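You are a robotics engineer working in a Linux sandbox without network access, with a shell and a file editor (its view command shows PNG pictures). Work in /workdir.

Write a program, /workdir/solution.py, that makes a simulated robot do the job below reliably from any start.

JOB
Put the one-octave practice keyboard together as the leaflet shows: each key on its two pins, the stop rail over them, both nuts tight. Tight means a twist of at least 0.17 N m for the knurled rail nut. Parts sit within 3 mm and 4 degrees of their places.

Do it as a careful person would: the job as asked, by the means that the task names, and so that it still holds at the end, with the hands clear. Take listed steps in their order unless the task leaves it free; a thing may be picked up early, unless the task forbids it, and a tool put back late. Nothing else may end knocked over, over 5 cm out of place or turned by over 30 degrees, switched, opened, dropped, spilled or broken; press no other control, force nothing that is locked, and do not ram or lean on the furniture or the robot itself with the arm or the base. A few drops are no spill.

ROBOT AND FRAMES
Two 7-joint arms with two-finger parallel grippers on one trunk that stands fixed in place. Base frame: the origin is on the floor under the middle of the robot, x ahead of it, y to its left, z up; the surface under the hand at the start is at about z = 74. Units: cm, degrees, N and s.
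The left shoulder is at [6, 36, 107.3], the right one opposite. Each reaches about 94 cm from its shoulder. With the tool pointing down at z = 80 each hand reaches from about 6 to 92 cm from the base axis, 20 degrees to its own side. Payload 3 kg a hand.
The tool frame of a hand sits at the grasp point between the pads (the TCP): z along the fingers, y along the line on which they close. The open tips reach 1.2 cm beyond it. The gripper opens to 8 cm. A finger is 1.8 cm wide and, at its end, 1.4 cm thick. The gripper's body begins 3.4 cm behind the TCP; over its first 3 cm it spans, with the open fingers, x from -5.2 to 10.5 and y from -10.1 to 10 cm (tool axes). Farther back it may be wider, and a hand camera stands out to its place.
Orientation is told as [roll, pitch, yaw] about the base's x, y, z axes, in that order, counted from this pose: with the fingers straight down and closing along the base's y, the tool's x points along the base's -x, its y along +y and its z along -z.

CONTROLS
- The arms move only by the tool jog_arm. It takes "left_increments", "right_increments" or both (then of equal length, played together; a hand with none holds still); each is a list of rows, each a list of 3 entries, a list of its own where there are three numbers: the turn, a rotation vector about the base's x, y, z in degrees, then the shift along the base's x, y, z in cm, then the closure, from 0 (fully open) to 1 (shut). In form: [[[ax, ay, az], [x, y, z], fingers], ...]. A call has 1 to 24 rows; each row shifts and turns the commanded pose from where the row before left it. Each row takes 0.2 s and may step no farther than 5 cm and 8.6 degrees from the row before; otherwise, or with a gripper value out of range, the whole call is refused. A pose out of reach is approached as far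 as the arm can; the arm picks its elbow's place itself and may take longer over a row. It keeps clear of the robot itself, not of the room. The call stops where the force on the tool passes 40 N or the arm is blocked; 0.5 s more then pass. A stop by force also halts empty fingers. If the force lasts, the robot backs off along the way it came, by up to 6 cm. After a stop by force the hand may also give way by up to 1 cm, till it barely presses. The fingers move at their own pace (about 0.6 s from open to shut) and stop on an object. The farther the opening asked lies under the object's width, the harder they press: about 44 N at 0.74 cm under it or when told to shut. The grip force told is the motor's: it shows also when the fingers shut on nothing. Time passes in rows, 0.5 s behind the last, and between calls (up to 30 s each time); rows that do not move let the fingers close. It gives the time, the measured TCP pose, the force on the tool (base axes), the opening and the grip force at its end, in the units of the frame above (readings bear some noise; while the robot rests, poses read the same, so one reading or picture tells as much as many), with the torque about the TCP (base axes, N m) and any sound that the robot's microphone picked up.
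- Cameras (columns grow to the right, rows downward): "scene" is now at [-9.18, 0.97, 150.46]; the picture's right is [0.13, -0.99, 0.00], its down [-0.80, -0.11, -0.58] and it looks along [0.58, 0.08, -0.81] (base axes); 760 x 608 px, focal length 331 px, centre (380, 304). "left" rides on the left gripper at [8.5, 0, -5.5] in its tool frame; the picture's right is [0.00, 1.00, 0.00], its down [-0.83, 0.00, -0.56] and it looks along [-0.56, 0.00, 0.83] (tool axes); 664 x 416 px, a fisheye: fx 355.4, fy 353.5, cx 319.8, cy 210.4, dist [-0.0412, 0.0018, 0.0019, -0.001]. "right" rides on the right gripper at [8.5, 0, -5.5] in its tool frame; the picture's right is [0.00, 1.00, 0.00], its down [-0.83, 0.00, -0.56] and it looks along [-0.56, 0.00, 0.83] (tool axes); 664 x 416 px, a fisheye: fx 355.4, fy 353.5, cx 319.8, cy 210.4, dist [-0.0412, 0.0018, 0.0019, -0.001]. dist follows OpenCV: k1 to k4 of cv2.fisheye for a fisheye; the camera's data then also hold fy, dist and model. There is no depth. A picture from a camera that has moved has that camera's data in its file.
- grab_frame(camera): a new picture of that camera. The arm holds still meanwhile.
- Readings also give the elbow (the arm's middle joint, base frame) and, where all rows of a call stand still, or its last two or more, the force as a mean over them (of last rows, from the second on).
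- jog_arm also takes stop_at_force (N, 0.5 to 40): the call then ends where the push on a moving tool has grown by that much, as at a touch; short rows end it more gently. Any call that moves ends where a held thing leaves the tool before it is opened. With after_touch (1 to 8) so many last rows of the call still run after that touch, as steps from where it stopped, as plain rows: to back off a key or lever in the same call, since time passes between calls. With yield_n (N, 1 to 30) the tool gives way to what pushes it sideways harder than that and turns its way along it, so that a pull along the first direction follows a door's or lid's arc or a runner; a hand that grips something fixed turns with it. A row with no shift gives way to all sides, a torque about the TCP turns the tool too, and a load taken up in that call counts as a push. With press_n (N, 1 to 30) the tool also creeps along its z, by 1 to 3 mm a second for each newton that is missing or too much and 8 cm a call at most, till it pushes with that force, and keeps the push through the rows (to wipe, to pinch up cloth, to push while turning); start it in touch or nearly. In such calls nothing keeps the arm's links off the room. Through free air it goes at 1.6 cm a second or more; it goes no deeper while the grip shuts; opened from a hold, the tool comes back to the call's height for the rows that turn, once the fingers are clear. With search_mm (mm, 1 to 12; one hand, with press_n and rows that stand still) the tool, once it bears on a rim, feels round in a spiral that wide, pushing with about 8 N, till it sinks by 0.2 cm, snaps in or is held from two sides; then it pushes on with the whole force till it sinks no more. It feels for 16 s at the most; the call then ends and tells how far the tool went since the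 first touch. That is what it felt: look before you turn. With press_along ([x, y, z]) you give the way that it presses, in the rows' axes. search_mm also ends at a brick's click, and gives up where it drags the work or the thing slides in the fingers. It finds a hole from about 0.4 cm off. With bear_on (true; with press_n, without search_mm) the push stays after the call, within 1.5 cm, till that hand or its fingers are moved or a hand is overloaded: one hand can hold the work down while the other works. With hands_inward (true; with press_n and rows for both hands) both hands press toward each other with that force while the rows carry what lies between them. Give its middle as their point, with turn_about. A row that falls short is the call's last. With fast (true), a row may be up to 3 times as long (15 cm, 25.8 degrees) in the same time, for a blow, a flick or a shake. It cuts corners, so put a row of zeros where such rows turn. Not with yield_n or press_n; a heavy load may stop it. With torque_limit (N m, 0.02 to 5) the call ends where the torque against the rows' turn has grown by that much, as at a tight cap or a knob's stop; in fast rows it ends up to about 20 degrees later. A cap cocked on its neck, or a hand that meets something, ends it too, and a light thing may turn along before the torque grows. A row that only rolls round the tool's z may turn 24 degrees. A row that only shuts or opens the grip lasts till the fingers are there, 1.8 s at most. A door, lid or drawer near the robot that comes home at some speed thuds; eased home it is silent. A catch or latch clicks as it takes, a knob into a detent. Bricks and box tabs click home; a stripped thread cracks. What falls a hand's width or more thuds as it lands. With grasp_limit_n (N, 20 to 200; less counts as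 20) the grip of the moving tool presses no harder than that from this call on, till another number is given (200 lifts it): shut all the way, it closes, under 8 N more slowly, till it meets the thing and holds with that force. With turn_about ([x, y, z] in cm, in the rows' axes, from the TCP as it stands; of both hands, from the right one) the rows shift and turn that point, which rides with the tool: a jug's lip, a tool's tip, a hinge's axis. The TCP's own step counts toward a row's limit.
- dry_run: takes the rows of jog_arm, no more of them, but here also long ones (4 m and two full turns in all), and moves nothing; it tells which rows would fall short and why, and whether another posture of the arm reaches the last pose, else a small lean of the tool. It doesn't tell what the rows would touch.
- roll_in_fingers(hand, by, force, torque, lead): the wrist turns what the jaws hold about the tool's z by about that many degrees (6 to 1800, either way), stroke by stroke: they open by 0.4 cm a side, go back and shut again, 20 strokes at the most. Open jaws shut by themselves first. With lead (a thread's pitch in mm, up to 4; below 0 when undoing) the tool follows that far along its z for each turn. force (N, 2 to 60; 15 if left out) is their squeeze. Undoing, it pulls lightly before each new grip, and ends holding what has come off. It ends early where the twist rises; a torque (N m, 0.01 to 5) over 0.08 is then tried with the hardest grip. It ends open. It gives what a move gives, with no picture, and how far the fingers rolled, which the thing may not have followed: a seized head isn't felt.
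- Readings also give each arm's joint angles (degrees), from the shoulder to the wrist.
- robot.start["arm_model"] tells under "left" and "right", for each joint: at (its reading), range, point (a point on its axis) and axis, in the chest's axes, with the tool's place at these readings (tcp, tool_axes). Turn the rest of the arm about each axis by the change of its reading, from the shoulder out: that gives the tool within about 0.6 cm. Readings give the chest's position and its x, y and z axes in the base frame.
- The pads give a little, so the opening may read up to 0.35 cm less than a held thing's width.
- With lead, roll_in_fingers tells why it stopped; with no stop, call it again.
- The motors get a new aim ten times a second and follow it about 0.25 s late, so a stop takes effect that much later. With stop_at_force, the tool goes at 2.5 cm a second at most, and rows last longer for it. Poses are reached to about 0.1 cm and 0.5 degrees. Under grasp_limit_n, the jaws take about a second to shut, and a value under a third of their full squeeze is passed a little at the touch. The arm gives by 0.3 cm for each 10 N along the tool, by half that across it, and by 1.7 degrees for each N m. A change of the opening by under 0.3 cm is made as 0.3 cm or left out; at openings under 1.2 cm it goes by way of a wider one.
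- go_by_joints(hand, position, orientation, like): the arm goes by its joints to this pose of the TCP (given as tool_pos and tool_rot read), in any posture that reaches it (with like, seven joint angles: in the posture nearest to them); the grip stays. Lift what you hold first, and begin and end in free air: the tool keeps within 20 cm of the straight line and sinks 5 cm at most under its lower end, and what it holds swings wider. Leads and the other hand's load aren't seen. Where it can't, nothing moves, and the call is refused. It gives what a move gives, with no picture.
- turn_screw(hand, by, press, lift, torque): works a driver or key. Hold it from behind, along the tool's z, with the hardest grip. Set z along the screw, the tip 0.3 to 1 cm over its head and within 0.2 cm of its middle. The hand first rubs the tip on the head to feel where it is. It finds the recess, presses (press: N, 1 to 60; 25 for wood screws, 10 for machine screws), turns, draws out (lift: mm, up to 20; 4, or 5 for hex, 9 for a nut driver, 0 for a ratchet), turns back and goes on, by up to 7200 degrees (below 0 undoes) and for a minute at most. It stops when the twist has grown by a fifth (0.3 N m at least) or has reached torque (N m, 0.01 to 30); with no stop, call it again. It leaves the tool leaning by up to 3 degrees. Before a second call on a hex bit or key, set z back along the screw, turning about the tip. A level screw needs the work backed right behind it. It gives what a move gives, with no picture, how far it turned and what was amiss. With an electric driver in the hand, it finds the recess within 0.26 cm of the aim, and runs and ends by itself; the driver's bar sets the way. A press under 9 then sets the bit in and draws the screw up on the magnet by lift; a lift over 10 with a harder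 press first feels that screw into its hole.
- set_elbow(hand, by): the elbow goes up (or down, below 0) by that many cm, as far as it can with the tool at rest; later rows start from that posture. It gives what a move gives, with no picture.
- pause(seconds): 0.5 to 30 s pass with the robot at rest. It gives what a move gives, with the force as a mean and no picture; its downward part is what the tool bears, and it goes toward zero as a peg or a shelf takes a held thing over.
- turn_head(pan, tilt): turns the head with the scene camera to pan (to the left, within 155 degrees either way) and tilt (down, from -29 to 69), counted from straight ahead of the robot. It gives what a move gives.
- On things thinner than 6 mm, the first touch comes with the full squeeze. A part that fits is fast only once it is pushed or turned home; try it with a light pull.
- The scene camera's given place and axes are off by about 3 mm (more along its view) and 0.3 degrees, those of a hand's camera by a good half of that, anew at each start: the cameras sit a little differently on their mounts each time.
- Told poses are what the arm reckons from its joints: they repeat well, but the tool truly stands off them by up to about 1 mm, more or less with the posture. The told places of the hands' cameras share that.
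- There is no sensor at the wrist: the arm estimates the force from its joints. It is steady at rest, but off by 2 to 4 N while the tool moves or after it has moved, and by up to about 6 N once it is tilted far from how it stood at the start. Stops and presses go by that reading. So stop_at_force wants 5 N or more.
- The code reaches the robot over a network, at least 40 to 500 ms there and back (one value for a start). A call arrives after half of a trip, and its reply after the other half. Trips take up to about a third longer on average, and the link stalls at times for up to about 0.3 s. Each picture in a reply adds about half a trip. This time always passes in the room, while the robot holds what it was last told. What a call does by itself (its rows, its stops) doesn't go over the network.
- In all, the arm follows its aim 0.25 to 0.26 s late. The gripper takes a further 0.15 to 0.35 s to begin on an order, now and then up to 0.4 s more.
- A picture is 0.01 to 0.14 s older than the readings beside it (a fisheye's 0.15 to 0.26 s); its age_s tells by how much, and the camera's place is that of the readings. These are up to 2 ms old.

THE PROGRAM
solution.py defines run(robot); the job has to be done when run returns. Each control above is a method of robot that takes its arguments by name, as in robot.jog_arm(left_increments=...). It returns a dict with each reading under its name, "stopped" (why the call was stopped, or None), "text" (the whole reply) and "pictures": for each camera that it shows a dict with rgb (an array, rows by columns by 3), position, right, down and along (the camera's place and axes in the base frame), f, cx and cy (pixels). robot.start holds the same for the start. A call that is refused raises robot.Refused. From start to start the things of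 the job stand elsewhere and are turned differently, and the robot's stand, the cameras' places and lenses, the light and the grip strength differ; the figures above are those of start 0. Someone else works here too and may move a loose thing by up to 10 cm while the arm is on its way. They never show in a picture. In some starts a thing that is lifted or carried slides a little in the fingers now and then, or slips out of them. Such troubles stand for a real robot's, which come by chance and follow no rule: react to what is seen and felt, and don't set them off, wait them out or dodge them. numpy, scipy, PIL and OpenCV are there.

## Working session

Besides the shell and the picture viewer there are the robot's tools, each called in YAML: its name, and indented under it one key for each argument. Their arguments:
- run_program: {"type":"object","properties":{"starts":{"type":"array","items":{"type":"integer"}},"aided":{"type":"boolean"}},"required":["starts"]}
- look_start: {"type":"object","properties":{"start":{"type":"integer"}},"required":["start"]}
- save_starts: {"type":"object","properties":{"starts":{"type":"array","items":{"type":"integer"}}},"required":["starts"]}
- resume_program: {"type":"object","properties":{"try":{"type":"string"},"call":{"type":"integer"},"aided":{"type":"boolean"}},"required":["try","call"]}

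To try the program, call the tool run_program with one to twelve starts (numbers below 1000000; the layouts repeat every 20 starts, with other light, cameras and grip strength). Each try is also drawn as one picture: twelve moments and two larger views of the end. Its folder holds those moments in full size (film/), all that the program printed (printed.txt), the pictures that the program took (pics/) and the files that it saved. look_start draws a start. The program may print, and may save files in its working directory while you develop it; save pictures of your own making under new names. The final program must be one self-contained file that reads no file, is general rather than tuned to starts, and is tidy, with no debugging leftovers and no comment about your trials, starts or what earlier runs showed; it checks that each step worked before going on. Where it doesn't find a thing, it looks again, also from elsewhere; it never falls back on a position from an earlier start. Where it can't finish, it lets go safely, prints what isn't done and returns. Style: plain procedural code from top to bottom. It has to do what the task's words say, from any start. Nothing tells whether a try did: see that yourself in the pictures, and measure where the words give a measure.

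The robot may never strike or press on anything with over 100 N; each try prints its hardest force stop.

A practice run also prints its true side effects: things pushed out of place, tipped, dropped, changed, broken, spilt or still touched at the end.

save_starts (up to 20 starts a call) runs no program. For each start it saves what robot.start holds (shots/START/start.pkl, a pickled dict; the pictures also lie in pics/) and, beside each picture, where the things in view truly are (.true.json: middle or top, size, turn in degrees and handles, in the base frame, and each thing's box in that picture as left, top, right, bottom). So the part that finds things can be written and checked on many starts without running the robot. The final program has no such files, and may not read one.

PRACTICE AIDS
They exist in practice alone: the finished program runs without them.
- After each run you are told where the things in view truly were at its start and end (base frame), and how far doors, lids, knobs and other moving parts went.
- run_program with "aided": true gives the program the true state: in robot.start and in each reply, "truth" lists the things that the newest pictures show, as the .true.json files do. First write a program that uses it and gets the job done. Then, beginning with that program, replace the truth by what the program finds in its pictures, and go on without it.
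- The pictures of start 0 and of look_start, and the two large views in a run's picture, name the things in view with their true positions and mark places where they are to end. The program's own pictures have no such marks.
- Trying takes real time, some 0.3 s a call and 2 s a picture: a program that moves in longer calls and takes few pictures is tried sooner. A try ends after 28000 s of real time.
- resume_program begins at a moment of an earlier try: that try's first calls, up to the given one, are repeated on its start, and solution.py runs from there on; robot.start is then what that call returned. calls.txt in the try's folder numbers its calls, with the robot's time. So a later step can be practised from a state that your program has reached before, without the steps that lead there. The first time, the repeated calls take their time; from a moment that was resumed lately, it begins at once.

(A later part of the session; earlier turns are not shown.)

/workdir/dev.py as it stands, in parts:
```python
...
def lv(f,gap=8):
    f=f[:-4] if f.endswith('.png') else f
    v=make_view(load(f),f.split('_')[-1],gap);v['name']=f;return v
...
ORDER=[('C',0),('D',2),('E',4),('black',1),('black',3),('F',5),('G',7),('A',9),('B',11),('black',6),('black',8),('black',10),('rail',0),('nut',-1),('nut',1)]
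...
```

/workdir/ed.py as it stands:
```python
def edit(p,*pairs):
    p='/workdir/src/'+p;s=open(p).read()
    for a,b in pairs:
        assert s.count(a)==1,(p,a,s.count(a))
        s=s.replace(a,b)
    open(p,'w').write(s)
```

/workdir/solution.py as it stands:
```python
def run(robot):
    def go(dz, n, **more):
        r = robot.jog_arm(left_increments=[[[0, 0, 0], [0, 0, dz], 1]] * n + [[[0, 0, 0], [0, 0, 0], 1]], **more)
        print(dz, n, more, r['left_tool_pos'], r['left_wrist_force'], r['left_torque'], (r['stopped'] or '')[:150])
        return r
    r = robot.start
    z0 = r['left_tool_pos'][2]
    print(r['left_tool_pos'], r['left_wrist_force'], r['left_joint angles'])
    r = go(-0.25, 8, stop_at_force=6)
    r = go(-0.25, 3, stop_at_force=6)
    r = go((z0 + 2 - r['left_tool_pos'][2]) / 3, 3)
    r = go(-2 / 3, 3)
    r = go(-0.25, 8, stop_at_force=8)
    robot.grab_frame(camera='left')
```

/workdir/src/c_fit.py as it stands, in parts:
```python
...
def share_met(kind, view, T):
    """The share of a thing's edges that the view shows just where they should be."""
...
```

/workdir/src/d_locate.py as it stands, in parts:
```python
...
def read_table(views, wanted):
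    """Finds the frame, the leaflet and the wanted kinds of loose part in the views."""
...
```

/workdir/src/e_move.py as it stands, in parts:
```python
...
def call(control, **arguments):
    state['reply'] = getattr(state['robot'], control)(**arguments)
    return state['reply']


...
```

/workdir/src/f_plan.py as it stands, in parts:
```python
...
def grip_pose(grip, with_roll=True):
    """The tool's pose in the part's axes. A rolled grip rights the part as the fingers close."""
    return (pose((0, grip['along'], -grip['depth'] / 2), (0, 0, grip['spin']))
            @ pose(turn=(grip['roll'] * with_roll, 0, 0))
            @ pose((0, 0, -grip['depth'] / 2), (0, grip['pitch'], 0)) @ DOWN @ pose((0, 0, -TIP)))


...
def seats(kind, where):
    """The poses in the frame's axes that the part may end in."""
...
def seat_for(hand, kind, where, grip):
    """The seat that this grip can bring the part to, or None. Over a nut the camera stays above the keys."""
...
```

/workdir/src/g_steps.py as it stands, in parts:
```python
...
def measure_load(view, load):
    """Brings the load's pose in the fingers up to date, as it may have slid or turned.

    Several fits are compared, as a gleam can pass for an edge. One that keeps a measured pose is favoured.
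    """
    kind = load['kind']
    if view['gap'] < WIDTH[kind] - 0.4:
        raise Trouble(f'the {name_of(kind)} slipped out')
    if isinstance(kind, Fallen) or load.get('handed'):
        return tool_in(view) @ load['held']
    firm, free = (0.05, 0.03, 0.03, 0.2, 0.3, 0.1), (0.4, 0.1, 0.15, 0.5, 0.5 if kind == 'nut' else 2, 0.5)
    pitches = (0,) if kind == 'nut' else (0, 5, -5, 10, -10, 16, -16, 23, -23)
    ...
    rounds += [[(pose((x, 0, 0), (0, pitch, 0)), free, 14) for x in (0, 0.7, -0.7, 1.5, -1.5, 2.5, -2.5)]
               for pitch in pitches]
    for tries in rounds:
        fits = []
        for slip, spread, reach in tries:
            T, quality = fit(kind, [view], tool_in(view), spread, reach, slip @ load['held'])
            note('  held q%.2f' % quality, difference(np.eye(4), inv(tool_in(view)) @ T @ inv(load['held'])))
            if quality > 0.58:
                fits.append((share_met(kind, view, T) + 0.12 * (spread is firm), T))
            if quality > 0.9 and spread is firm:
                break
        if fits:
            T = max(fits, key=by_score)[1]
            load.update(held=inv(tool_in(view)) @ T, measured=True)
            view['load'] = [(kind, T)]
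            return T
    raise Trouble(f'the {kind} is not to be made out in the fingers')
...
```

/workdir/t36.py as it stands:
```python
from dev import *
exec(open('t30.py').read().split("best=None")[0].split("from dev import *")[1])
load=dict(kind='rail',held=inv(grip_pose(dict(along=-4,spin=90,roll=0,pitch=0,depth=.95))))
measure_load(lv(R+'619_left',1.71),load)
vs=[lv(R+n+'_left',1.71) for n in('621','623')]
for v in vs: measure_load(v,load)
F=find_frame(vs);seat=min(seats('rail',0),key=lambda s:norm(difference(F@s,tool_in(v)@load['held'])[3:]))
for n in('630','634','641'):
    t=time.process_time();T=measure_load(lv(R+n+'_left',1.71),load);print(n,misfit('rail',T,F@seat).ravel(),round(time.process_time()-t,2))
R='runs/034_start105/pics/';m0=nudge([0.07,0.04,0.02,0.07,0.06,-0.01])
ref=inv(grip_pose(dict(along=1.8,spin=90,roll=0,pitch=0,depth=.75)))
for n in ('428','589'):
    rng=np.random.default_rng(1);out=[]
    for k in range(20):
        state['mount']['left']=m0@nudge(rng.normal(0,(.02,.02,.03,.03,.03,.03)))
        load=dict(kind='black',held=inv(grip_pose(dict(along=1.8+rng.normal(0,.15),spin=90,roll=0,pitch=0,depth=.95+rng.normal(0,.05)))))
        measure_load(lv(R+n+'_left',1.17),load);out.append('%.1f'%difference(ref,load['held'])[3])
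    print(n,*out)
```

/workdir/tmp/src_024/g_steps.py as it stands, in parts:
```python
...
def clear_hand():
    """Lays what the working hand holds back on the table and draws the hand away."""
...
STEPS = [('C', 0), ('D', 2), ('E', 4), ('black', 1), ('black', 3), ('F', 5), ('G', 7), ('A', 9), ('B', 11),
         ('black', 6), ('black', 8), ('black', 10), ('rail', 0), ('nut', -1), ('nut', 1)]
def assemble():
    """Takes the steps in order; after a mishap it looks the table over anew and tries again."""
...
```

```bash
cd /workdir && python - <<'E'
from ed import edit
edit('g_steps.py',
("fits.append((share_met(kind, view, T) + 0.12 * (spread is firm), T))","fits.append((share_met(kind, view, T) + 0.12 * (spread is firm) - 0.2 * norm(slip[:3, 3]), T))"),
("One that keeps a measured pose is favoured.","Those nearest to the last pose are favoured."))
E
python t36.py | tail -5
cat > t38.py <<'E'
from dev import *
import base64,subprocess
# state for resuming 034_start102 at the rail
R='runs/034_start102/pics/'
mount,frame=pickle.load(open('tmp/c102.pkl','rb'));state['mount']=mount
names=sorted(glob.glob(R+'*t.png'),key=lambda f:int(os.path.basename(f).split('_')[0]))
views=[lv(n) for n in names if '/000_' not in n][:8]
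found=read_table(views,[k for k,_ in ORDER])
fitted=[(k,seats(k,w)[0]) for k,w in ORDER[:12]]
g=dict(along=-4,spin=90,roll=0,pitch=0,depth=.95,opening=2.78,cost=0)
state['frame']=frame
st=dict(fitted=fitted,mount=mount,lens=state['lens'],parts=[p for p in found['parts'] if p['kind']=='nut'],load=None,calibrated={'left'},hand='left',opening={h:8. for h in SIDE},frame=frame,leaflet=found['leaflet'],table=found['table'],blocked=[],lost=[],surveyed=False,target={},placing=('left',seat_for('left','rail',0,g),g))
if sys.argv[1]=='held':
    st.update(placing=None,load=dict(kind='rail',grip=g,held=inv(grip_pose(g)),taken_from=[p for p in found['parts'] if p['kind']=='rail'][0]['pose']));st['opening']['left']=0
open('tmp/resume.py','w').write("""
import base64 as _b
def run(robot):
    state.clear();state.update(_pk.loads(_b.b64decode(%r)));state.update(robot=robot,reply=robot.start)
    call('pause',seconds=.5)
    test()
"""%base64.b64encode(pickle.dumps(st)))
subprocess.run(['python','mk.py','tmp/dbg.py','tmp/resume.py',sys.argv[2]])
E
cat > tmp/t_rec.py <<'E'

def test():
    del STEPS[13:]
    assemble();clear_hand()
E
python t38.py placed tmp/t_rec.py
```

```text
630 [-0.09 -0.01  2.36 -0.08 -0.03  3.21] 0.02
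634 [-0.09 -0.06  1.88 -0.11 -0.08  2.8 ] 0.05
641 [-0.02  0.02  1.84 -0.25 -0.01  2.83] 0.05
428 -0.2 -0.2 -0.2 -2.3 -0.2 -0.2 -0.2 -0.2 -0.2 -0.2 -0.2 -0.2 -0.2 -0.1 -0.2 -0.2 -0.2 -0.2 -0.2 -2.4
589 -0.2 -0.3 -0.2 -0.3 -0.3 -0.2 -0.2 -0.3 -0.3 -0.3 -0.2 -0.3 -0.3 -0.2 -0.3 -0.3 -0.3 -0.2 -0.3 -0.3
```

resume_program:
  try: "034_start102"
  call: 626

```text
start 102: the program ran to its end; ended at 1618 s after 319 calls; force stops 0; side effects: none; picture: runs/036_start102/film.png
truly, at the start (base frame, cm): keyboard frame middle [52.1, -8.0, 78.0], turned -89.0 degrees; yellow-dotted white key middle [51.3, 7.9, 74.9], turned -90.0 degrees; black key middle [58.1, 13.4, 75.4], turned -94.0 degrees; blue-dotted white key middle [51.5, 19.8, 74.9], turned -92.0 degrees; red-dotted white key middle [51.3, 25.7, 74.9], turned -87.0 degrees; black key middle [52.1, 29.8, 75.4], turned -90.0 degrees; green-dotted white key middle [49.8, 34.8, 74.9], turned -89.0 degrees; black key middle [72.7, -17.9, 75.4], turned 163.0 degrees; purple-dotted white key middle [53.2, -23.9, 74.9], turned -95.0 degrees; black key middle [47.0, -56.2, 75.4], turned 72.0 degrees; orange-dotted white key middle [51.2, -41.6, 74.9], turned -92.0 degrees; black key middle [56.2, -33.6, 75.4], turned -109.0 degrees; teal-dotted white key middle [56.6, -48.0, 74.9], turned -86.0 degrees; key stop rail middle [57.9, 42.2, 74.7], turned 169.0 degrees; knurled rail nut middle [74.6, 8.3, 74.7], turned -22.0 degrees; knurled rail nut middle [72.7, -35.5, 74.7], turned -12.0 degrees
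truly, at the end (base frame, cm): keyboard frame middle [55.4, -11.0, 78.0], turned -73.0 degrees; yellow-dotted white key middle [55.0, -8.7, 78.2], turned -73.0 degrees; black key middle [59.3, -13.4, 78.7], turned -72.0 degrees; blue-dotted white key middle [57.2, -15.4, 78.2], turned -73.0 degrees; red-dotted white key middle [53.6, -4.3, 78.2], turned -73.0 degrees; black key middle [58.5, -10.8, 78.7], turned -72.0 degrees; green-dotted white key middle [55.7, -10.8, 78.2], turned -72.0 degrees; black key middle [60.1, -16.0, 78.7], turned -73.0 degrees; purple-dotted white key middle [57.7, -17.7, 78.2], turned -72.0 degrees; black key middle [56.3, -4.3, 78.7], turned -73.0 degrees; orange-dotted white key middle [54.3, -6.5, 78.2], turned -73.0 degrees; black key middle [57.3, -6.9, 78.7], turned -73.0 degrees; teal-dotted white key middle [56.5, -13.1, 78.2], turned -73.0 degrees; key stop rail middle [56.4, -10.7, 80.0], turned 107.0 degrees; knurled rail nut middle [74.6, 8.3, 74.7], turned -22.0 degrees; knurled rail nut middle [72.7, -35.5, 74.7], turned -12.0 degrees
Trying again: the left arm was stopped: stopped in row 4 (left hand): the held thing left the tool; the commanded pose is now the measured one
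Trying again: the rail has been moved
Trying again: the left arm was stopped: stopped in row 5 (left hand): the held thing left the tool; the commanded pose is now the measured one
```

```bash
cd /workdir && r=$(ls runs | tail -1); grep -vE "lean|ELBOW|\[pic|held q|line|along \[|frame" runs/$r/log.txt | cut -c1-170 | head -50
```

```text
  seat q0.63 [-0.09  0.    0.91 -0.35 -0.02  1.71]
  seat q0.37 [-0.02 -0.16  0.06  0.21 -0.16  0.21]
  seat q0.13 [-0.23 -0.15  0.09 -0.01 -0.15 -0.25]
survey [] True True
survey [] True True
mount right [-0.03  0.09 -0.01  0.04 -0.01  0.34 -0.06  0.09  0.05] 0.6957831325301205
  bar 0.59 [ 53.51 -12.52  81.52] [-0.06  1.   -0.07]
  bar 0.41 [54.91 -4.78 79.3 ] [-0.06  1.    0.  ]
  bar 0.28 [38.91 -5.01 77.5 ] [0. 1. 0.]
  lies [(Fallen(kind='rail', quarters=0), 0.91)]
  lie Fallen(kind='rail', quarters=0) [53.47 -7.91 82.16] -178 [0.   0.12 0.99]
STOCK [(Fallen(kind='rail', quarters=0), array([53., -8.]))] 1116.1
Fallen(kind='rail', quarters=0) 0 left {'along': 9.0, 'spin': 90.0, 'pitch': 22.0, 'depth': 0.75, 'opening': 3.38, 'cost': 9.6} True None 1116.1
  close Fallen(kind='rail', quarters=0) q0.97 [ 0.09 -0.06  0.01  0.   -1.18  0.29]
  grip {'along': 9.0, 'spin': 90.0, 'pitch': 22.0, 'depth': 0.75, 'opening': 3.38, 'cost': 9.6}
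  close Fallen(kind='rail', quarters=0) q0.95 [-0.05  0.09  0.02  0.03  0.19 -0.31]
  at [ 0.01  0.12 -0.01 -0.21  0.26 -0.05]
  gap 1.77
STOP stopped in row 4 (left hand): the held thing left the tool; the commanded pose is now the measured one
TROUBLE the left arm was stopped: stopped in row 4 (left hand): the held thing left the tool; the commanded pose is now the measured one 1174.5
survey [] True True
survey [] True True
  bar 0.61 [ 52.77 -12.43  80.8 ] [-0.03 -1.    0.  ]
  bar 0.16 [ 54.33 -14.16  79.3 ] [-0.06 -1.    0.  ]
  bar 0.15 [41.2  -9.99 77.5 ] [ 0.3  -0.95  0.  ]
  lies [(Fallen(kind='rail', quarters=0), 0.89), (Fallen(kind='rail', quarters=0), 0.05)]
  lie Fallen(kind='rail', quarters=0) [ 53.11 -11.16  81.5 ] -3 [-0.01  0.    1.  ]
STOCK [(Fallen(kind='rail', quarters=0), array([ 53., -11.]))] 1262.4
Fallen(kind='rail', quarters=0) 0 left {'along': 9.0, 'spin': -90.0, 'pitch': -8.0, 'depth': 0.95, 'opening': 3.38, 'cost': 4.5} True None 1262.4
  close Fallen(kind='rail', quarters=0) q0.86 [-0.01 -0.04 -0.    0.01 -0.33  0.12]
  grip {'along': 9.0, 'spin': -90.0, 'pitch': -8.0, 'depth': 0.95, 'opening': 3.38, 'cost': 4.5}
  close Fallen(kind='rail', quarters=0) q0.35 [-0.02 -0.07 -0.01 -0.08  0.25 -0.06]
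TROUBLE the rail has been moved 1305.3
survey [] True True
survey [] True True
  lies [(Fallen(kind='rail', quarters=0), 0.85)]
  lie Fallen(kind='rail', quarters=0) [ 53.11 -11.16  81.49] -3 [-0.02  0.    1.  ]
STOCK [(Fallen(kind='rail', quarters=0), array([ 53., -11.]))] 1390.4
Fallen(kind='rail', quarters=0) 0 right {'along': 9.0, 'spin': 90.0, 'roll': -8.0, 'pitch': 5.0, 'depth': 0.95, 'opening': 3.43, 'cost': 7.5} True None 1390.4
  close Fallen(kind='rail', quarters=0) q0.95 [-0.03 -0.02  0.01  0.   -0.11 -0.07]
  grip {'along': 9.0, 'spin': 90.0, 'roll': -8.0, 'pitch': 5.0, 'depth': 0.95, 'opening': 3.43, 'cost': 7.5}
  close Fallen(kind='rail', quarters=0) q0.95 [-0.02  0.01  0.01 -0.01 -1.22 -0.08]
  at [-0.03 -0.09  0.03 -0.   -0.16  0.45]
  gap 1.77
   found rail 1.00 1.00 [56.97  9.1 ] 107
survey ['rail'] True True
  lies [(Fallen(kind='rail', quarters=0), 0.92)]
  lie Fallen(kind='rail', quarters=0) [56.97  9.03 75.27] -73 [0.01 0.   1.  ]
STOCK [('rail', array([57.,  9.]))] 1502.2
rail 0 left {'along': 4.0, 'spin': -90.0, 'roll': 6.0, 'depth': 0.75, 'opening': 2.82, 'cost': 4.6} False None 1502.2
```

```bash
cd /workdir && grep -vE "lean|ELBOW|held q|line|along \[|bar |lies|survey" runs/036_start102/log.txt | awk '/\[pic/{p=$2; next}{print p, $0}' | grep -E "frame|TROUBLE|gap|  in |down|seat|STOCK" | cut -c1-130 | head -60
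```

```text
1]   frame q0.74 [ 0.05  0.05  0.03 -0.   -0.02 -0.17]
1]   seat q0.63 [-0.09  0.    0.91 -0.35 -0.02  1.71]
2]   frame q0.74 [ 0.08 -0.02 -0.03 -0.01  0.03 -0.  ]
2]   seat q0.37 [-0.02 -0.16  0.06  0.21 -0.16  0.21]
3]   frame q0.63 [ 0.05 -0.02 -0.    0.    0.02 -0.06]
3]   seat q0.13 [-0.23 -0.15  0.09 -0.01 -0.15 -0.25]
21]   frame q0.76 [-0.11 -0.   -0.01  0.01  0.01 -0.08]
21]   frame wide q0.76 [-0.12 -0.   -0.01  0.01  0.01 -0.09]
21]   frame wide q0.76 [-0.12 -0.   -0.01  0.01  0.01 -0.09]
33] STOCK [(Fallen(kind='rail', quarters=0), array([53., -8.]))] 1116.1
35]   gap 1.77
35] TROUBLE the left arm was stopped: stopped in row 4 (left hand): the held thing left the tool; the commanded pose is now the me
53]   frame q0.23 [-0.06 -0.07 -0.01 -0.    0.    0.07]
53]   frame wide q0.18 [ 0.56  0.13 -0.    0.   -0.   -0.37]
53]   frame wide q0.75 [ 3.05  3.16 -0.03  0.    0.01 16.77]
60] STOCK [(Fallen(kind='rail', quarters=0), array([ 53., -11.]))] 1262.4
62] TROUBLE the rail has been moved 1305.3
80]   frame q0.85 [-0.06  0.03 -0.01  0.   -0.   -0.09]
80]   frame wide q0.85 [-0.06  0.03 -0.01  0.   -0.   -0.09]
80]   frame wide q0.85 [-0.06  0.03 -0.01  0.   -0.   -0.09]
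87] STOCK [(Fallen(kind='rail', quarters=0), array([ 53., -11.]))] 1390.4
89]   gap 1.77
99]   frame q0.94 [ 0.03  0.08 -0.02 -0.    0.   -0.2 ]
99]   frame wide q0.93 [ 0.04  0.08 -0.02 -0.    0.   -0.21]
99]   frame wide q0.92 [ 0.04  0.08 -0.02 -0.    0.   -0.21]
106] STOCK [('rail', array([57.,  9.]))] 1502.2
108]   gap 1.74
108] TROUBLE the left arm was stopped: stopped in row 5 (left hand): the held thing left the tool; the commanded pose is now the m
116]   frame q0.93 [-0.04 -0.02 -0.03 -0.   -0.    0.05]
116]   frame wide q0.93 [-0.04 -0.02 -0.03 -0.   -0.    0.06]
116]   frame wide q0.93 [-0.04 -0.02 -0.03 -0.   -0.    0.06]
123] STOCK [('rail', array([58., 10.]))] 1570.7
125]   gap 1.74
128]   frame q0.85 [ 0.08 -0.06  0.03 -0.03 -0.03 -0.13]
129]   in [-0.03  0.02 -0.   -0.02  0.02  0.03] [2.2, -1.2, -2.8]
130]   in [-0.06 -0.04 -0.03 -0.03 -0.04  0.04] [2.7, -2.5, -1.4]
130]   down [-0.06 -0.03  0.78 -0.   -0.03  0.98]
132]   frame q0.93 [-0.03 -0.03  0.03 -0.02 -0.01  0.1 ]
132]   seat q0.82 [-0.03 -0.21  0.55 -0.03 -0.21  0.06]
133]   frame q0.89 [ 0.06 -0.02 -0.01 -0.    0.02  0.03]
133]   seat q0.92 [ 0.   -0.08 -0.06  0.05 -0.08  0.02]
```

```bash
cd /workdir; ls; wc -l src/*; cat final.py; cat ed.py
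```

```text
__pycache__
crop.py
dev.py
dr.py
ed.py
explore_head.py
final.py
fitframe.py
fitlib.py
lg.py
lib0.py
lp.py
mapv.py
mk.py
mkdrop.py
mkres.py
mont.py
mv.py
ov.py
pics
res.py
res2.py
res3.py
runs
s2.sh
sa.py
sa2.py
shots
sl.sh
solution.py
src
st.py
start0
t1.py
t10.py
t11.py
t12.py
t13.py
t14.py
t15.py
t16.py
t17.py
t18.py
t19.py
t2.py
t20.py
t21.py
t22.py
t23.py
t24.py
t25.py
t3.py
t30.py
t31.py
t32.py
t33.py
t34.py
t35.py
t36.py
t37.py
t38.py
t4.py
t5.py
t6.py
t7.py
t8.py
t9.py
tmp
truth_all.txt
truthlib.py
  206 src/a_base.py
  137 src/b_survey.py
  230 src/c_fit.py
   88 src/d_locate.py
  267 src/e_move.py
  191 src/f_plan.py
  376 src/g_steps.py
  311 src/h_fallen.py
  135 src/i_job.py
 1941 total
import glob,re
text=''.join(open(f).read() for f in sorted(glob.glob('/workdir/src/[a-y]_*.py')))
text=''.join(l for l in text.splitlines(True) if not re.match(r'\s*note\(',l))
open('/workdir/solution.py','w').write(text)
def edit(p,*pairs):
    p='/workdir/src/'+p;s=open(p).read()
    for a,b in pairs:
        assert s.count(a)==1,(p,a,s.count(a))
        s=s.replace(a,b)
    open(p,'w').write(s)
```

```bash
cd /workdir; cat src/a_base.py src/e_move.py
```

```text
"""Assembles the one-octave practice keyboard: twelve keys, the stop rail and two nuts.

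The hand cameras find the parts on the table and fit their outlines. Each part is picked up,
measured again in the fingers, lined up with the frame in one picture, lowered and checked.
Lengths are in cm, angles in degrees, poses are 4 x 4 matrices.
"""
import collections
import functools
import itertools

import cv2
import numpy as np
from numpy.linalg import inv, norm
from scipy.ndimage import gaussian_filter, gaussian_filter1d, map_coordinates, maximum_filter
from scipy.optimize import linear_sum_assignment
from scipy.spatial.transform import Rotation

# ---------------------------------------------------------------- the robot

TABLE = 74.0
SIDE = {'left': 1, 'right': -1}
DOWN = np.diag([-1.0, 1.0, -1.0, 1.0])
TIP = 1.2
OPEN = 8.0

# ---------------------------------------------------------------- the kit
# Frame axes: x to the treble, y to the back, z up from the table.
# A part's origin lies on its top face; a key's is at its balance hole, with y towards the tail.

PITCH = 1.37
BALANCE_Y = 3.11
KEY_BED = 3.3
CHEEK_TOP = 5.2
STUD_X, STUD_Y, STUD_TOP = 9.9, 1.0, 8.05
THREAD_MM = 1.0
KNURL = 0.7
TWIST, LEAST_TWIST = 0.3, 0.21
WHITE_SLOTS = {'C': 0, 'D': 2, 'E': 4, 'F': 5, 'G': 7, 'A': 9, 'B': 11}
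DOT_TINTS = {'C': (0.68, 0.11), 'D': (0.5, -0.15), 'E': (0.27, -0.7), 'F': (-0.1, -0.13),
             'G': (-0.35, 0.13), 'A': (0.0, 0.6), 'B': (0.3, 0.55)}
HEIGHT = {'white': 1.8, 'black': 1.8, 'rail': 1.4, 'nut': 1.5, 'frame': 0.0, 'leaflet': 0.0,
          **{name: 1.8 for name in WHITE_SLOTS}}
WIDTH = {'black': 1.22, 'rail': 1.78, 'nut': 2.6, **{name: 1.22 for name in WHITE_SLOTS}}

# The kind of a part that has fallen also tells by how many quarter turns about its y axis it lies over.
# Its origin then lies on whichever face is up.
Fallen = collections.namedtuple('Fallen', 'kind quarters')
for fallen in [Fallen(kind, quarters) for kind in WIDTH for quarters in (0, 1, -1, 2)]:
    WIDTH[fallen], HEIGHT[fallen] = (WIDTH[fallen.kind], HEIGHT[fallen.kind])[::-1 if fallen.quarters % 2 else 1]

state = {}


class Trouble(Exception):
    """A step did not go as planned and has to be taken again."""


# ---------------------------------------------------------------- geometry

def pose(xyz=(0, 0, 0), turn=(0, 0, 0)):
    T = np.eye(4)
    T[:3, :3] = Rotation.from_rotvec(turn, degrees=True).as_matrix()
    T[:3, 3] = xyz
    return T


def nudge(step):
    return pose(step[:3], step[3:6])


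def apply(T, points):
    return np.asarray(points, float) @ T[:3, :3].T + T[:3, 3]


def turn_of(T):
    return Rotation.from_matrix(T[:3, :3]).as_rotvec(degrees=True)


def difference(A, B):
    """Shift and turn that lead from A to B, in A's axes."""
    D = inv(A) @ B
    return np.r_[D[:3, 3], turn_of(D)]


def wrap(angle):
    return (angle + 180) % 360 - 180


def yaw_of(T):
    """How far the pose is turned about the vertical."""
    return np.degrees(np.arctan2(T[1, 0] - T[0, 1], T[0, 0] + T[1, 1]))


def lying(kind, x, y, yaw):
    return pose((x, y, TABLE + HEIGHT[kind]), (0, 0, yaw))


def name_of(kind):
    return kind.kind if isinstance(kind, Fallen) else kind


def rolled(fallen):
    """From a fallen part's own axes to those that it lies in."""
    return pose((0, 0, -HEIGHT[fallen] / 2), (0, 90 * fallen.quarters, 0)) @ pose((0, 0, HEIGHT[fallen.kind] / 2))


def head_offset(name):
    """How far the middle of a white key's wide head lies to the treble side of its lever."""
    return (list(WHITE_SLOTS).index(name) - 3) * PITCH * 12 / 7 - (WHITE_SLOTS[name] - 5.5) * PITCH


def corners_of(boxes):
    return np.array([corner for low, high in boxes for corner in itertools.product(*zip(low, high))])


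def within(points, polygon, margin):
    """Which points lie inside a convex polygon by at least the margin."""
    corners = cv2.convexHull(np.float32(polygon))[:, 0]
    edges = np.roll(corners, -1, 0) - corners
    return (((points[:, None] - corners) * edges[:, ::-1] * (-1, 1)).sum(2) >= margin * norm(edges, axis=1)).all(1)


def crosses(eye, points, boxes):
    """Which of the lines of sight from the eye to the points pass through a box."""
    d = points - eye
    d = np.where(np.abs(d) < 1e-9, 1e-9, d)
    hidden = np.zeros(len(points), bool)
    for low, high in boxes:
        a, b = (np.array(low) - eye) / d, (np.array(high) - eye) / d
        enter, leave = np.minimum(a, b).max(1), np.maximum(a, b).min(1)
        hidden |= (enter < leave) & (enter < 1) & (leave > 0)
    return hidden


# ---------------------------------------------------------------- pictures

def camera_pose(picture):
    T = np.eye(4)
    u, _, vt = np.linalg.svd(np.column_stack([picture['right'], picture['down'], picture['along']]))
    T[:3, :3] = u @ vt
    T[:3, 3] = picture['position']
    return T


def tints(rgb):
    """Log brightness, redness and blueness."""
    log = np.log(rgb + 4)
    return np.stack([log[..., 1], log[..., 0] - log[..., 1], log[..., 2] - log[..., 1]], -1)


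def bare_tint(rgb):
    """The tint of the green table in a picture."""
    tint = tints(rgb[::4, ::4]).reshape(-1, 3)
    tint = tint[tint[:, 0] >= np.percentile(tint[:, 0], 10)]
    return np.median(tint[tint[:, 1] <= np.percentile(tint[:, 1], 15)], axis=0)


def make_view(picture, hand, opening):
    rgb = np.asarray(picture['rgb'], np.float32)
    r, g, b = rgb[..., 0], rgb[..., 1], rgb[..., 2]
    return dict(picture, rgb=rgb, told=camera_pose(picture), hand=hand, gap=opening, load=[], bare=bare_tint(rgb),
                channels=np.dstack([(r + 2 * g + b) / 4, 2.5 * (r - g), 1.2 * (b - g)]))


def eye_of(view):
    """The camera's true pose: the told one, corrected for how it sits on its mount."""
    return view['told'] @ state['mount'][view['hand']]


def pixels(view, points):
    """Where points in the camera's axes appear in its fisheye picture."""
    x, y, z = points[..., 0], points[..., 1], points[..., 2]
    r = np.hypot(x, y) + 1e-12
    t = np.arctan2(r, z)
    k, t2 = view['dist'], t * t
    s = t * (1 + t2 * (k[0] + t2 * (k[1] + t2 * (k[2] + t2 * k[3])))) / r
    return np.stack([view['cx'] + view['f'] * s * x, view['cy'] + view['fy'] * s * y], -1)


def in_sight(view, points):
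    """Which points in the camera's axes lie inside the picture and not behind the gripper."""
    uv = pixels(view, points)
    height, width = view['rgb'].shape[:2]
    inside = ((uv[:, 0] > 8) & (uv[:, 0] < width - 9) & (uv[:, 1] > 6) & (uv[:, 1] < height - 7)
              & (norm(uv - (view['cx'], view['cy']), axis=1) < view['f']))
    boxes = [((-2.6, -10.5, -10), (2.6, 10.5, -3.1))]
    for side in (1, -1):
        for x, near, far, top, end in ((1.15, -0.05, 1.7, -1.0, 1.45), (1.3, 0.3, 2.3, -1.8, -0.5),
                                       (1.3, 0.9, 3.0, -3.4, -1.3)):
            ys = sorted((side * (view['gap'] / 2 + near), side * (view['gap'] / 2 + far)))
            boxes.append(((-x, ys[0], top), (x, ys[1], end)))
    lens = state['lens'][view['hand']]
    inside[inside] = ~crosses(lens[:3, 3], apply(lens, points[inside]), boxes)
    return inside


def sample(image, uv):
    flat = np.asarray(uv, np.float32).reshape(-1, uv.shape[-2], 2)
    values = cv2.remap(image, flat, None, cv2.INTER_LINEAR, borderMode=cv2.BORDER_REPLICATE)
    return values.reshape(uv.shape[:-1] + (-1,))


def tints_at(view, points):
    """The tints at points in the camera's axes, relative to the bare table's."""
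    return tints(sample(view['rgb'], pixels(view, points))) - view['bare']


# ---------------------------------------------------------------- moving the arms

ARM_REACH = 70.3
WRIST_RANGE = (-197, 107)
TRAVEL_HEIGHT = TABLE + 11.0


def call(control, **arguments):
    state['reply'] = getattr(state['robot'], control)(**arguments)
    return state['reply']


def tool(hand):
    T = np.eye(4)
    T[:3, :3] = Rotation.from_euler('xyz', state['reply'][hand + '_tool_rot'], degrees=True).as_matrix()
    T[:3, 3] = state['reply'][hand + '_tool_pos']
    return T @ DOWN


def gap(hand):
    return state['reply'][hand + '_finger_gap']


def look(hand):
    return make_view(state['robot'].grab_frame(camera=hand)['pictures'][hand], hand, gap(hand))


def tool_in(view):
    """The tool's pose when the picture was taken."""
    return view['told'] @ inv(state['lens'][view['hand']])


def hand_pose(xyz, heading=0.0, pitch=0.0):
    return pose(xyz, (0, 0, heading)) @ pose(turn=(0, pitch, 0)) @ DOWN


def camera_at(hand, xyz, heading=0.0, pitch=0.0):
    """The tool pose that puts the hand's camera at a point."""
    return hand_pose(xyz, heading, pitch) @ pose(-state['lens'][hand][:3, 3])


def raised(T, by):
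    return pose((0, 0, by)) @ T


def backed(T, by):
    return T @ pose((0, 0, -by))


def shoulder(hand):
    return np.array([6.0, 36.0 * SIDE[hand], 107.3])


def wrist_offset(hand, T):
    """From the shoulder to where the forearm meets the tool's axis."""
    return apply(T, (0, 0, -21.0)) - shoulder(hand)


def bearing(hand, T):
    offset = wrist_offset(hand, T)
    return np.degrees(np.arctan2(offset[1], offset[0]))


def wrist_angle(hand, T):
    """The last joint's angle at this tool pose."""
    middle = np.mean(WRIST_RANGE)
    return middle + wrap(SIDE[hand] * (yaw_of(T @ DOWN) - bearing(hand, T)) - middle)


def heading_of(hand, T):
    """The tool's yaw, counted on through the wrist's whole range."""
    return bearing(hand, T) + SIDE[hand] * wrist_angle(hand, T)


def spare_reach(hand, T):
    """How much farther than this pose the arm could stretch; below zero where it cannot get there."""
    offset = wrist_offset(hand, T)
    axial = offset @ T[:3, 2]
    stretch = np.hypot(axial, np.sqrt(offset @ offset - axial ** 2) - 8.8)
    return ARM_REACH - stretch if WRIST_RANGE[0] < wrist_angle(hand, T) < WRIST_RANGE[1] else -9.0


def line_of_poses(hand, start, end, step=4.0):
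    """Poses from start to end that turn the way the wrist can."""
    first, last = heading_of(hand, start), heading_of(hand, end)
    tilt = pose(turn=(0, 0, -first)) @ start
    tilting = turn_of(pose(turn=(0, 0, -last)) @ end @ inv(tilt))
    count = int(max(norm(end[:3, 3] - start[:3, 3]) / step, np.hypot(last - first, norm(tilting)) / 7.5)) + 1
    poses = []
    for t in np.linspace(0, 1, count + 1):
        T = pose(turn=(0, 0, first + t * (last - first))) @ pose(turn=t * tilting) @ tilt
        T[:3, 3] = start[:3, 3] + t * (end[:3, 3] - start[:3, 3])
        poses.append(T)
    return poses


def rows_through(hand, targets, step):
    rows, closure = [], 1 - state['opening'][hand] / OPEN
    for start, end in zip([tool(hand)] + targets, targets):
        poses = line_of_poses(hand, start, end, step)
        rows += [[turn_of(B @ inv(A)).tolist(), (B - A)[:3, 3].tolist(), closure] for A, B in zip(poses, poses[1:])]
    return rows + [[[0, 0, 0], [0, 0, 0], closure]]


def move(hand, *targets, step=4.0, touch=None):
    """Moves through the poses. With touch (N) it tells whether it got there untouched."""
    rows = rows_through(hand, list(targets), step)
    for first in range(0, len(rows), 24):
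        arguments = {hand + '_increments': rows[first:first + 24]}
        if touch:
            arguments['stop_at_force'] = touch
        stopped = call('jog_arm', **arguments)['stopped']
        note('STOP', stopped) if stopped else None
        if stopped and touch:
            return False
        if stopped:
            raise Trouble(f'the {hand} arm was stopped: {stopped}')
    if norm(difference(tool(hand), targets[-1]) / (1, 1, 1, 8, 8, 8)) > 1.0:
        note('SHORT', [(T[:3, 3], round(yaw_of(T)), round(wrist_angle(hand, T)), round(spare_reach(hand, T), 1)) for T in targets], state['reply']['text'])
        raise Trouble(f'the {hand} arm fell short')
    return True


def raise_elbow(hand):
    """The elbow sinks sideways over many moves, until the shoulder's joints reach their ends."""
    sideways = np.cross((0, 0, 1), wrist_offset(hand, tool(hand)))
    lean = (state['reply'][hand + '_elbow'] - shoulder(hand)) @ sideways / norm(sideways)
    note('    lean %.0f' % lean, hand, state['reply'][hand + '_joint angles'], round(wrist_angle(hand, tool(hand))), tool(hand)[:3, 3])
    if abs(lean) > 7:
        call('set_elbow', hand=hand, by=40)
        note('    ELBOW', state['reply'][hand + '_elbow'], state['reply'][hand + '_joint angles'])


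def set_fingers(hand, opening):
    state['opening'][hand] = opening
    call('jog_arm', **{hand + '_increments': [[[0, 0, 0], [0, 0, 0], 1 - opening / OPEN]] * 5})


def wound_up(hand):
    return abs(state['reply'][hand + '_joint angles'][0]) > 80


def unwind(hand, y):
    """Goes by the joints to a plain posture, with the tool pointing down from high above the table."""
    turn = SIDE[hand] * np.degrees(np.arctan2(shoulder(hand)[1] - y, 40))
    call('go_by_joints', hand=hand, position=[46, y, 104], orientation=[0, 0, 0], like=[turn, -5, 0, 130, 0, 55, turn])
    note('    JOINTS', state['reply'][hand + '_joint angles'], state['reply']['time'])


def park(hand):
    """Takes the hand out to its own side, and turns the shoulder back if it has wound itself up."""
    place = (46, 58 * SIDE[hand], 104)
    if norm(tool(hand)[:3, 3] - place) > 2 and not (wound_up(hand) and tool(hand)[2, 3] > TRAVEL_HEIGHT + 8):
        state['opening'][hand] = OPEN
        travel(hand, hand_pose(place))
    if wound_up(hand):
        unwind(hand, place[1])


def take_turn(hand):
    """Gets the other hand out of this one's way."""
    park('left' if hand == 'right' else 'right')
    if abs(state['reply'][hand + '_joint angles'][0]) > 100:
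        park(hand)
    state['hand'] = hand


# ---------------------------------------------------------------- keeping clear

def hand_boxes(opening):
    """The hand as boxes in the tool's axes; each reaches far back, which covers the way in."""
    boxes = [((-2.2, -10.2, -20), (2.2, 10.2, -3.3)), ((-3.3, -10.3, -20), (3.3, 10.3, -5.0)),
             ((-5.4, -2.3, -20), (10.6, 2.3, -3.5)), ((-7, -7, -30), (7, 7, -12))]
    for above_tip, thickness in ((0, 1.43), (1.7, 1.65), (2.0, 1.9), (2.3, 2.15), (2.7, 2.4), (3.1, 2.62)):
        for side in (1, -1):
            ys = sorted((side * opening / 2, side * (opening / 2 + thickness)))
            boxes.append(((-0.95, ys[0], -20), (0.95, ys[1], TIP - above_tip)))
    return np.array(boxes)


def top_points(kind, T):
    """Points along the upper edges of a thing."""
    if kind == 'leaflet':
        across_up = spots(np.arange(-21.5, 21.6, 1), np.arange(0, 31, 1.5))
        front = np.c_[across_up[:, 0], across_up[:, 1] * 0.5, across_up[:, 1] * 0.866]
        return apply(T, np.vstack([front, front * (1, -1, 1) + (0, 31, 0)]))
    points = []
    for low, high in body(kind):
        xs, ys = (np.linspace(low[i], high[i], int((high[i] - low[i]) / 0.6) + 2) for i in (0, 1))
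        points += [(x, y, high[2]) for x, y in np.vstack([spots(xs, ys[[0, -1]]), spots(xs[[0, -1]], ys)])]
    return apply(T, points)


def obstacles(but=None):
    things = [('frame', state['frame']), ('leaflet', state['leaflet'])] + seated()
    things += [(part['kind'], part['pose']) for part in state['parts'] if part is not but]
    pins = [(x, y, z) for x in (np.arange(12) - 5.5) * PITCH for y, z in ((BALANCE_Y, 5.8), (-5.7, 3.9), (-10.2, 3.9))]
    bed = [(x, y, KEY_BED - 0.1) for x, y in spots(np.arange(-8, 8.1), np.arange(-14, 14.1))]
    return np.vstack([top_points(kind, T) for kind, T in things] + [apply(state['frame'], pins + bed)])


def seated():
    return [(kind, state['frame'] @ T) for kind, T in state['fitted']]


def clearance(boxes, T, points, most=3.0):
    """The least distance from the points to the boxes at T."""
    boxes, local = np.asarray(boxes, float), apply(inv(T), points)
    local = local[((local > boxes[:, 0].min(0) - most) & (local < boxes[:, 1].max(0) + most)).all(1)]
    outside = np.maximum(boxes[:, 0] - local[:, None], local[:, None] - boxes[:, 1])
    return (norm(np.maximum(outside, 0), axis=2) + np.minimum(outside.max(2), 0)).min(initial=most)


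def free_to_slide(kind, T, points):
    """The room round a part that lies at T, up to 6 cm; none where it would leave the table."""
    boxes, bottom = body(kind), lowest(body(kind), T)
    walls = points[(points[:, 2] > bottom + 0.4) & (points[:, 2] < TABLE + 12)] * (1, 1, 0) + (0, 0, bottom + 0.5)
    if not within(apply(T, corners_of(boxes))[:, :2], state['table'], 2).all():
        return -9.0
    return clearance(boxes, T, walls, 6.0)


def lowest(boxes, T):
    return apply(T, corners_of(boxes))[:, 2].min()


def within_reach(hand, T):
    """The pose, turned and drawn back towards the shoulder until the arm gets there and the leaflet leaves room."""
    leaflet = top_points('leaflet', state['leaflet'])
    back = (shoulder(hand) - T[:3, 3]) * (1, 1, 0)
    for _ in range(60):
        excess = wrist_angle(hand, T) - np.clip(wrist_angle(hand, T), WRIST_RANGE[0] + 1, WRIST_RANGE[1] - 1)
        T = pose(T[:3, 3], (0, 0, -SIDE[hand] * excess)) @ pose(-T[:3, 3]) @ T
        if spare_reach(hand, T) > 1.5 and clearance(hand_boxes(OPEN), T, leaflet) > 2:
            break
        T = pose(back / norm(back)) @ T
    return T


def travel(hand, goal, load=None):
    """Goes up, over and down to the goal, and does its turning where the leaflet leaves room.

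    A load passes high enough over the studs to clear them even if it droops in the fingers.
    """
    if tool(hand)[2, 3] > TRAVEL_HEIGHT - 2.5:
        raise_elbow(hand)
    start, boxes = tool(hand), hand_boxes(state['opening'][hand])
    leaflet = top_points('leaflet', state['leaflet']) if 'leaflet' in state else np.zeros((0, 3))
    ends = [raised(T, max(0, TRAVEL_HEIGHT - T[2, 3])) for T in (start, goal)]
    if load:
        least = TABLE + STUD_TOP + 0.75 + 0.08 * length_of(load['kind'])
        ends = [raised(T, max(0, least - lowest(body(load['kind']), T @ load['held']))) for T in ends]
    routes = []
    for back in (0, 6, 12, 18, 24):
        route = [pose((-np.clip(T[0, 3] - 38, 0, back), 0, 0)) @ T for T in ends]
        route = [ends[0], *route, ends[1]]
        poses = [T for A, B in zip(route, route[1:]) for T in line_of_poses(hand, A, B)[1:]]
        room = min(clearance(boxes, T, leaflet) for T in poses)
        if load:
            room = min([room] + [clearance(body(load['kind']), T @ load['held'], leaflet) for T in poses])
        routes.append((min(room, 2.0) - 0.01 * back, route))
        if room > 2:
            break
    route = [start] + max(routes, key=by_score)[1]
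    move(hand, *[B for A, B in zip(route, route[1:]) if norm(A - B) > 0.05 and norm(B - goal) > 0.05], goal)
```

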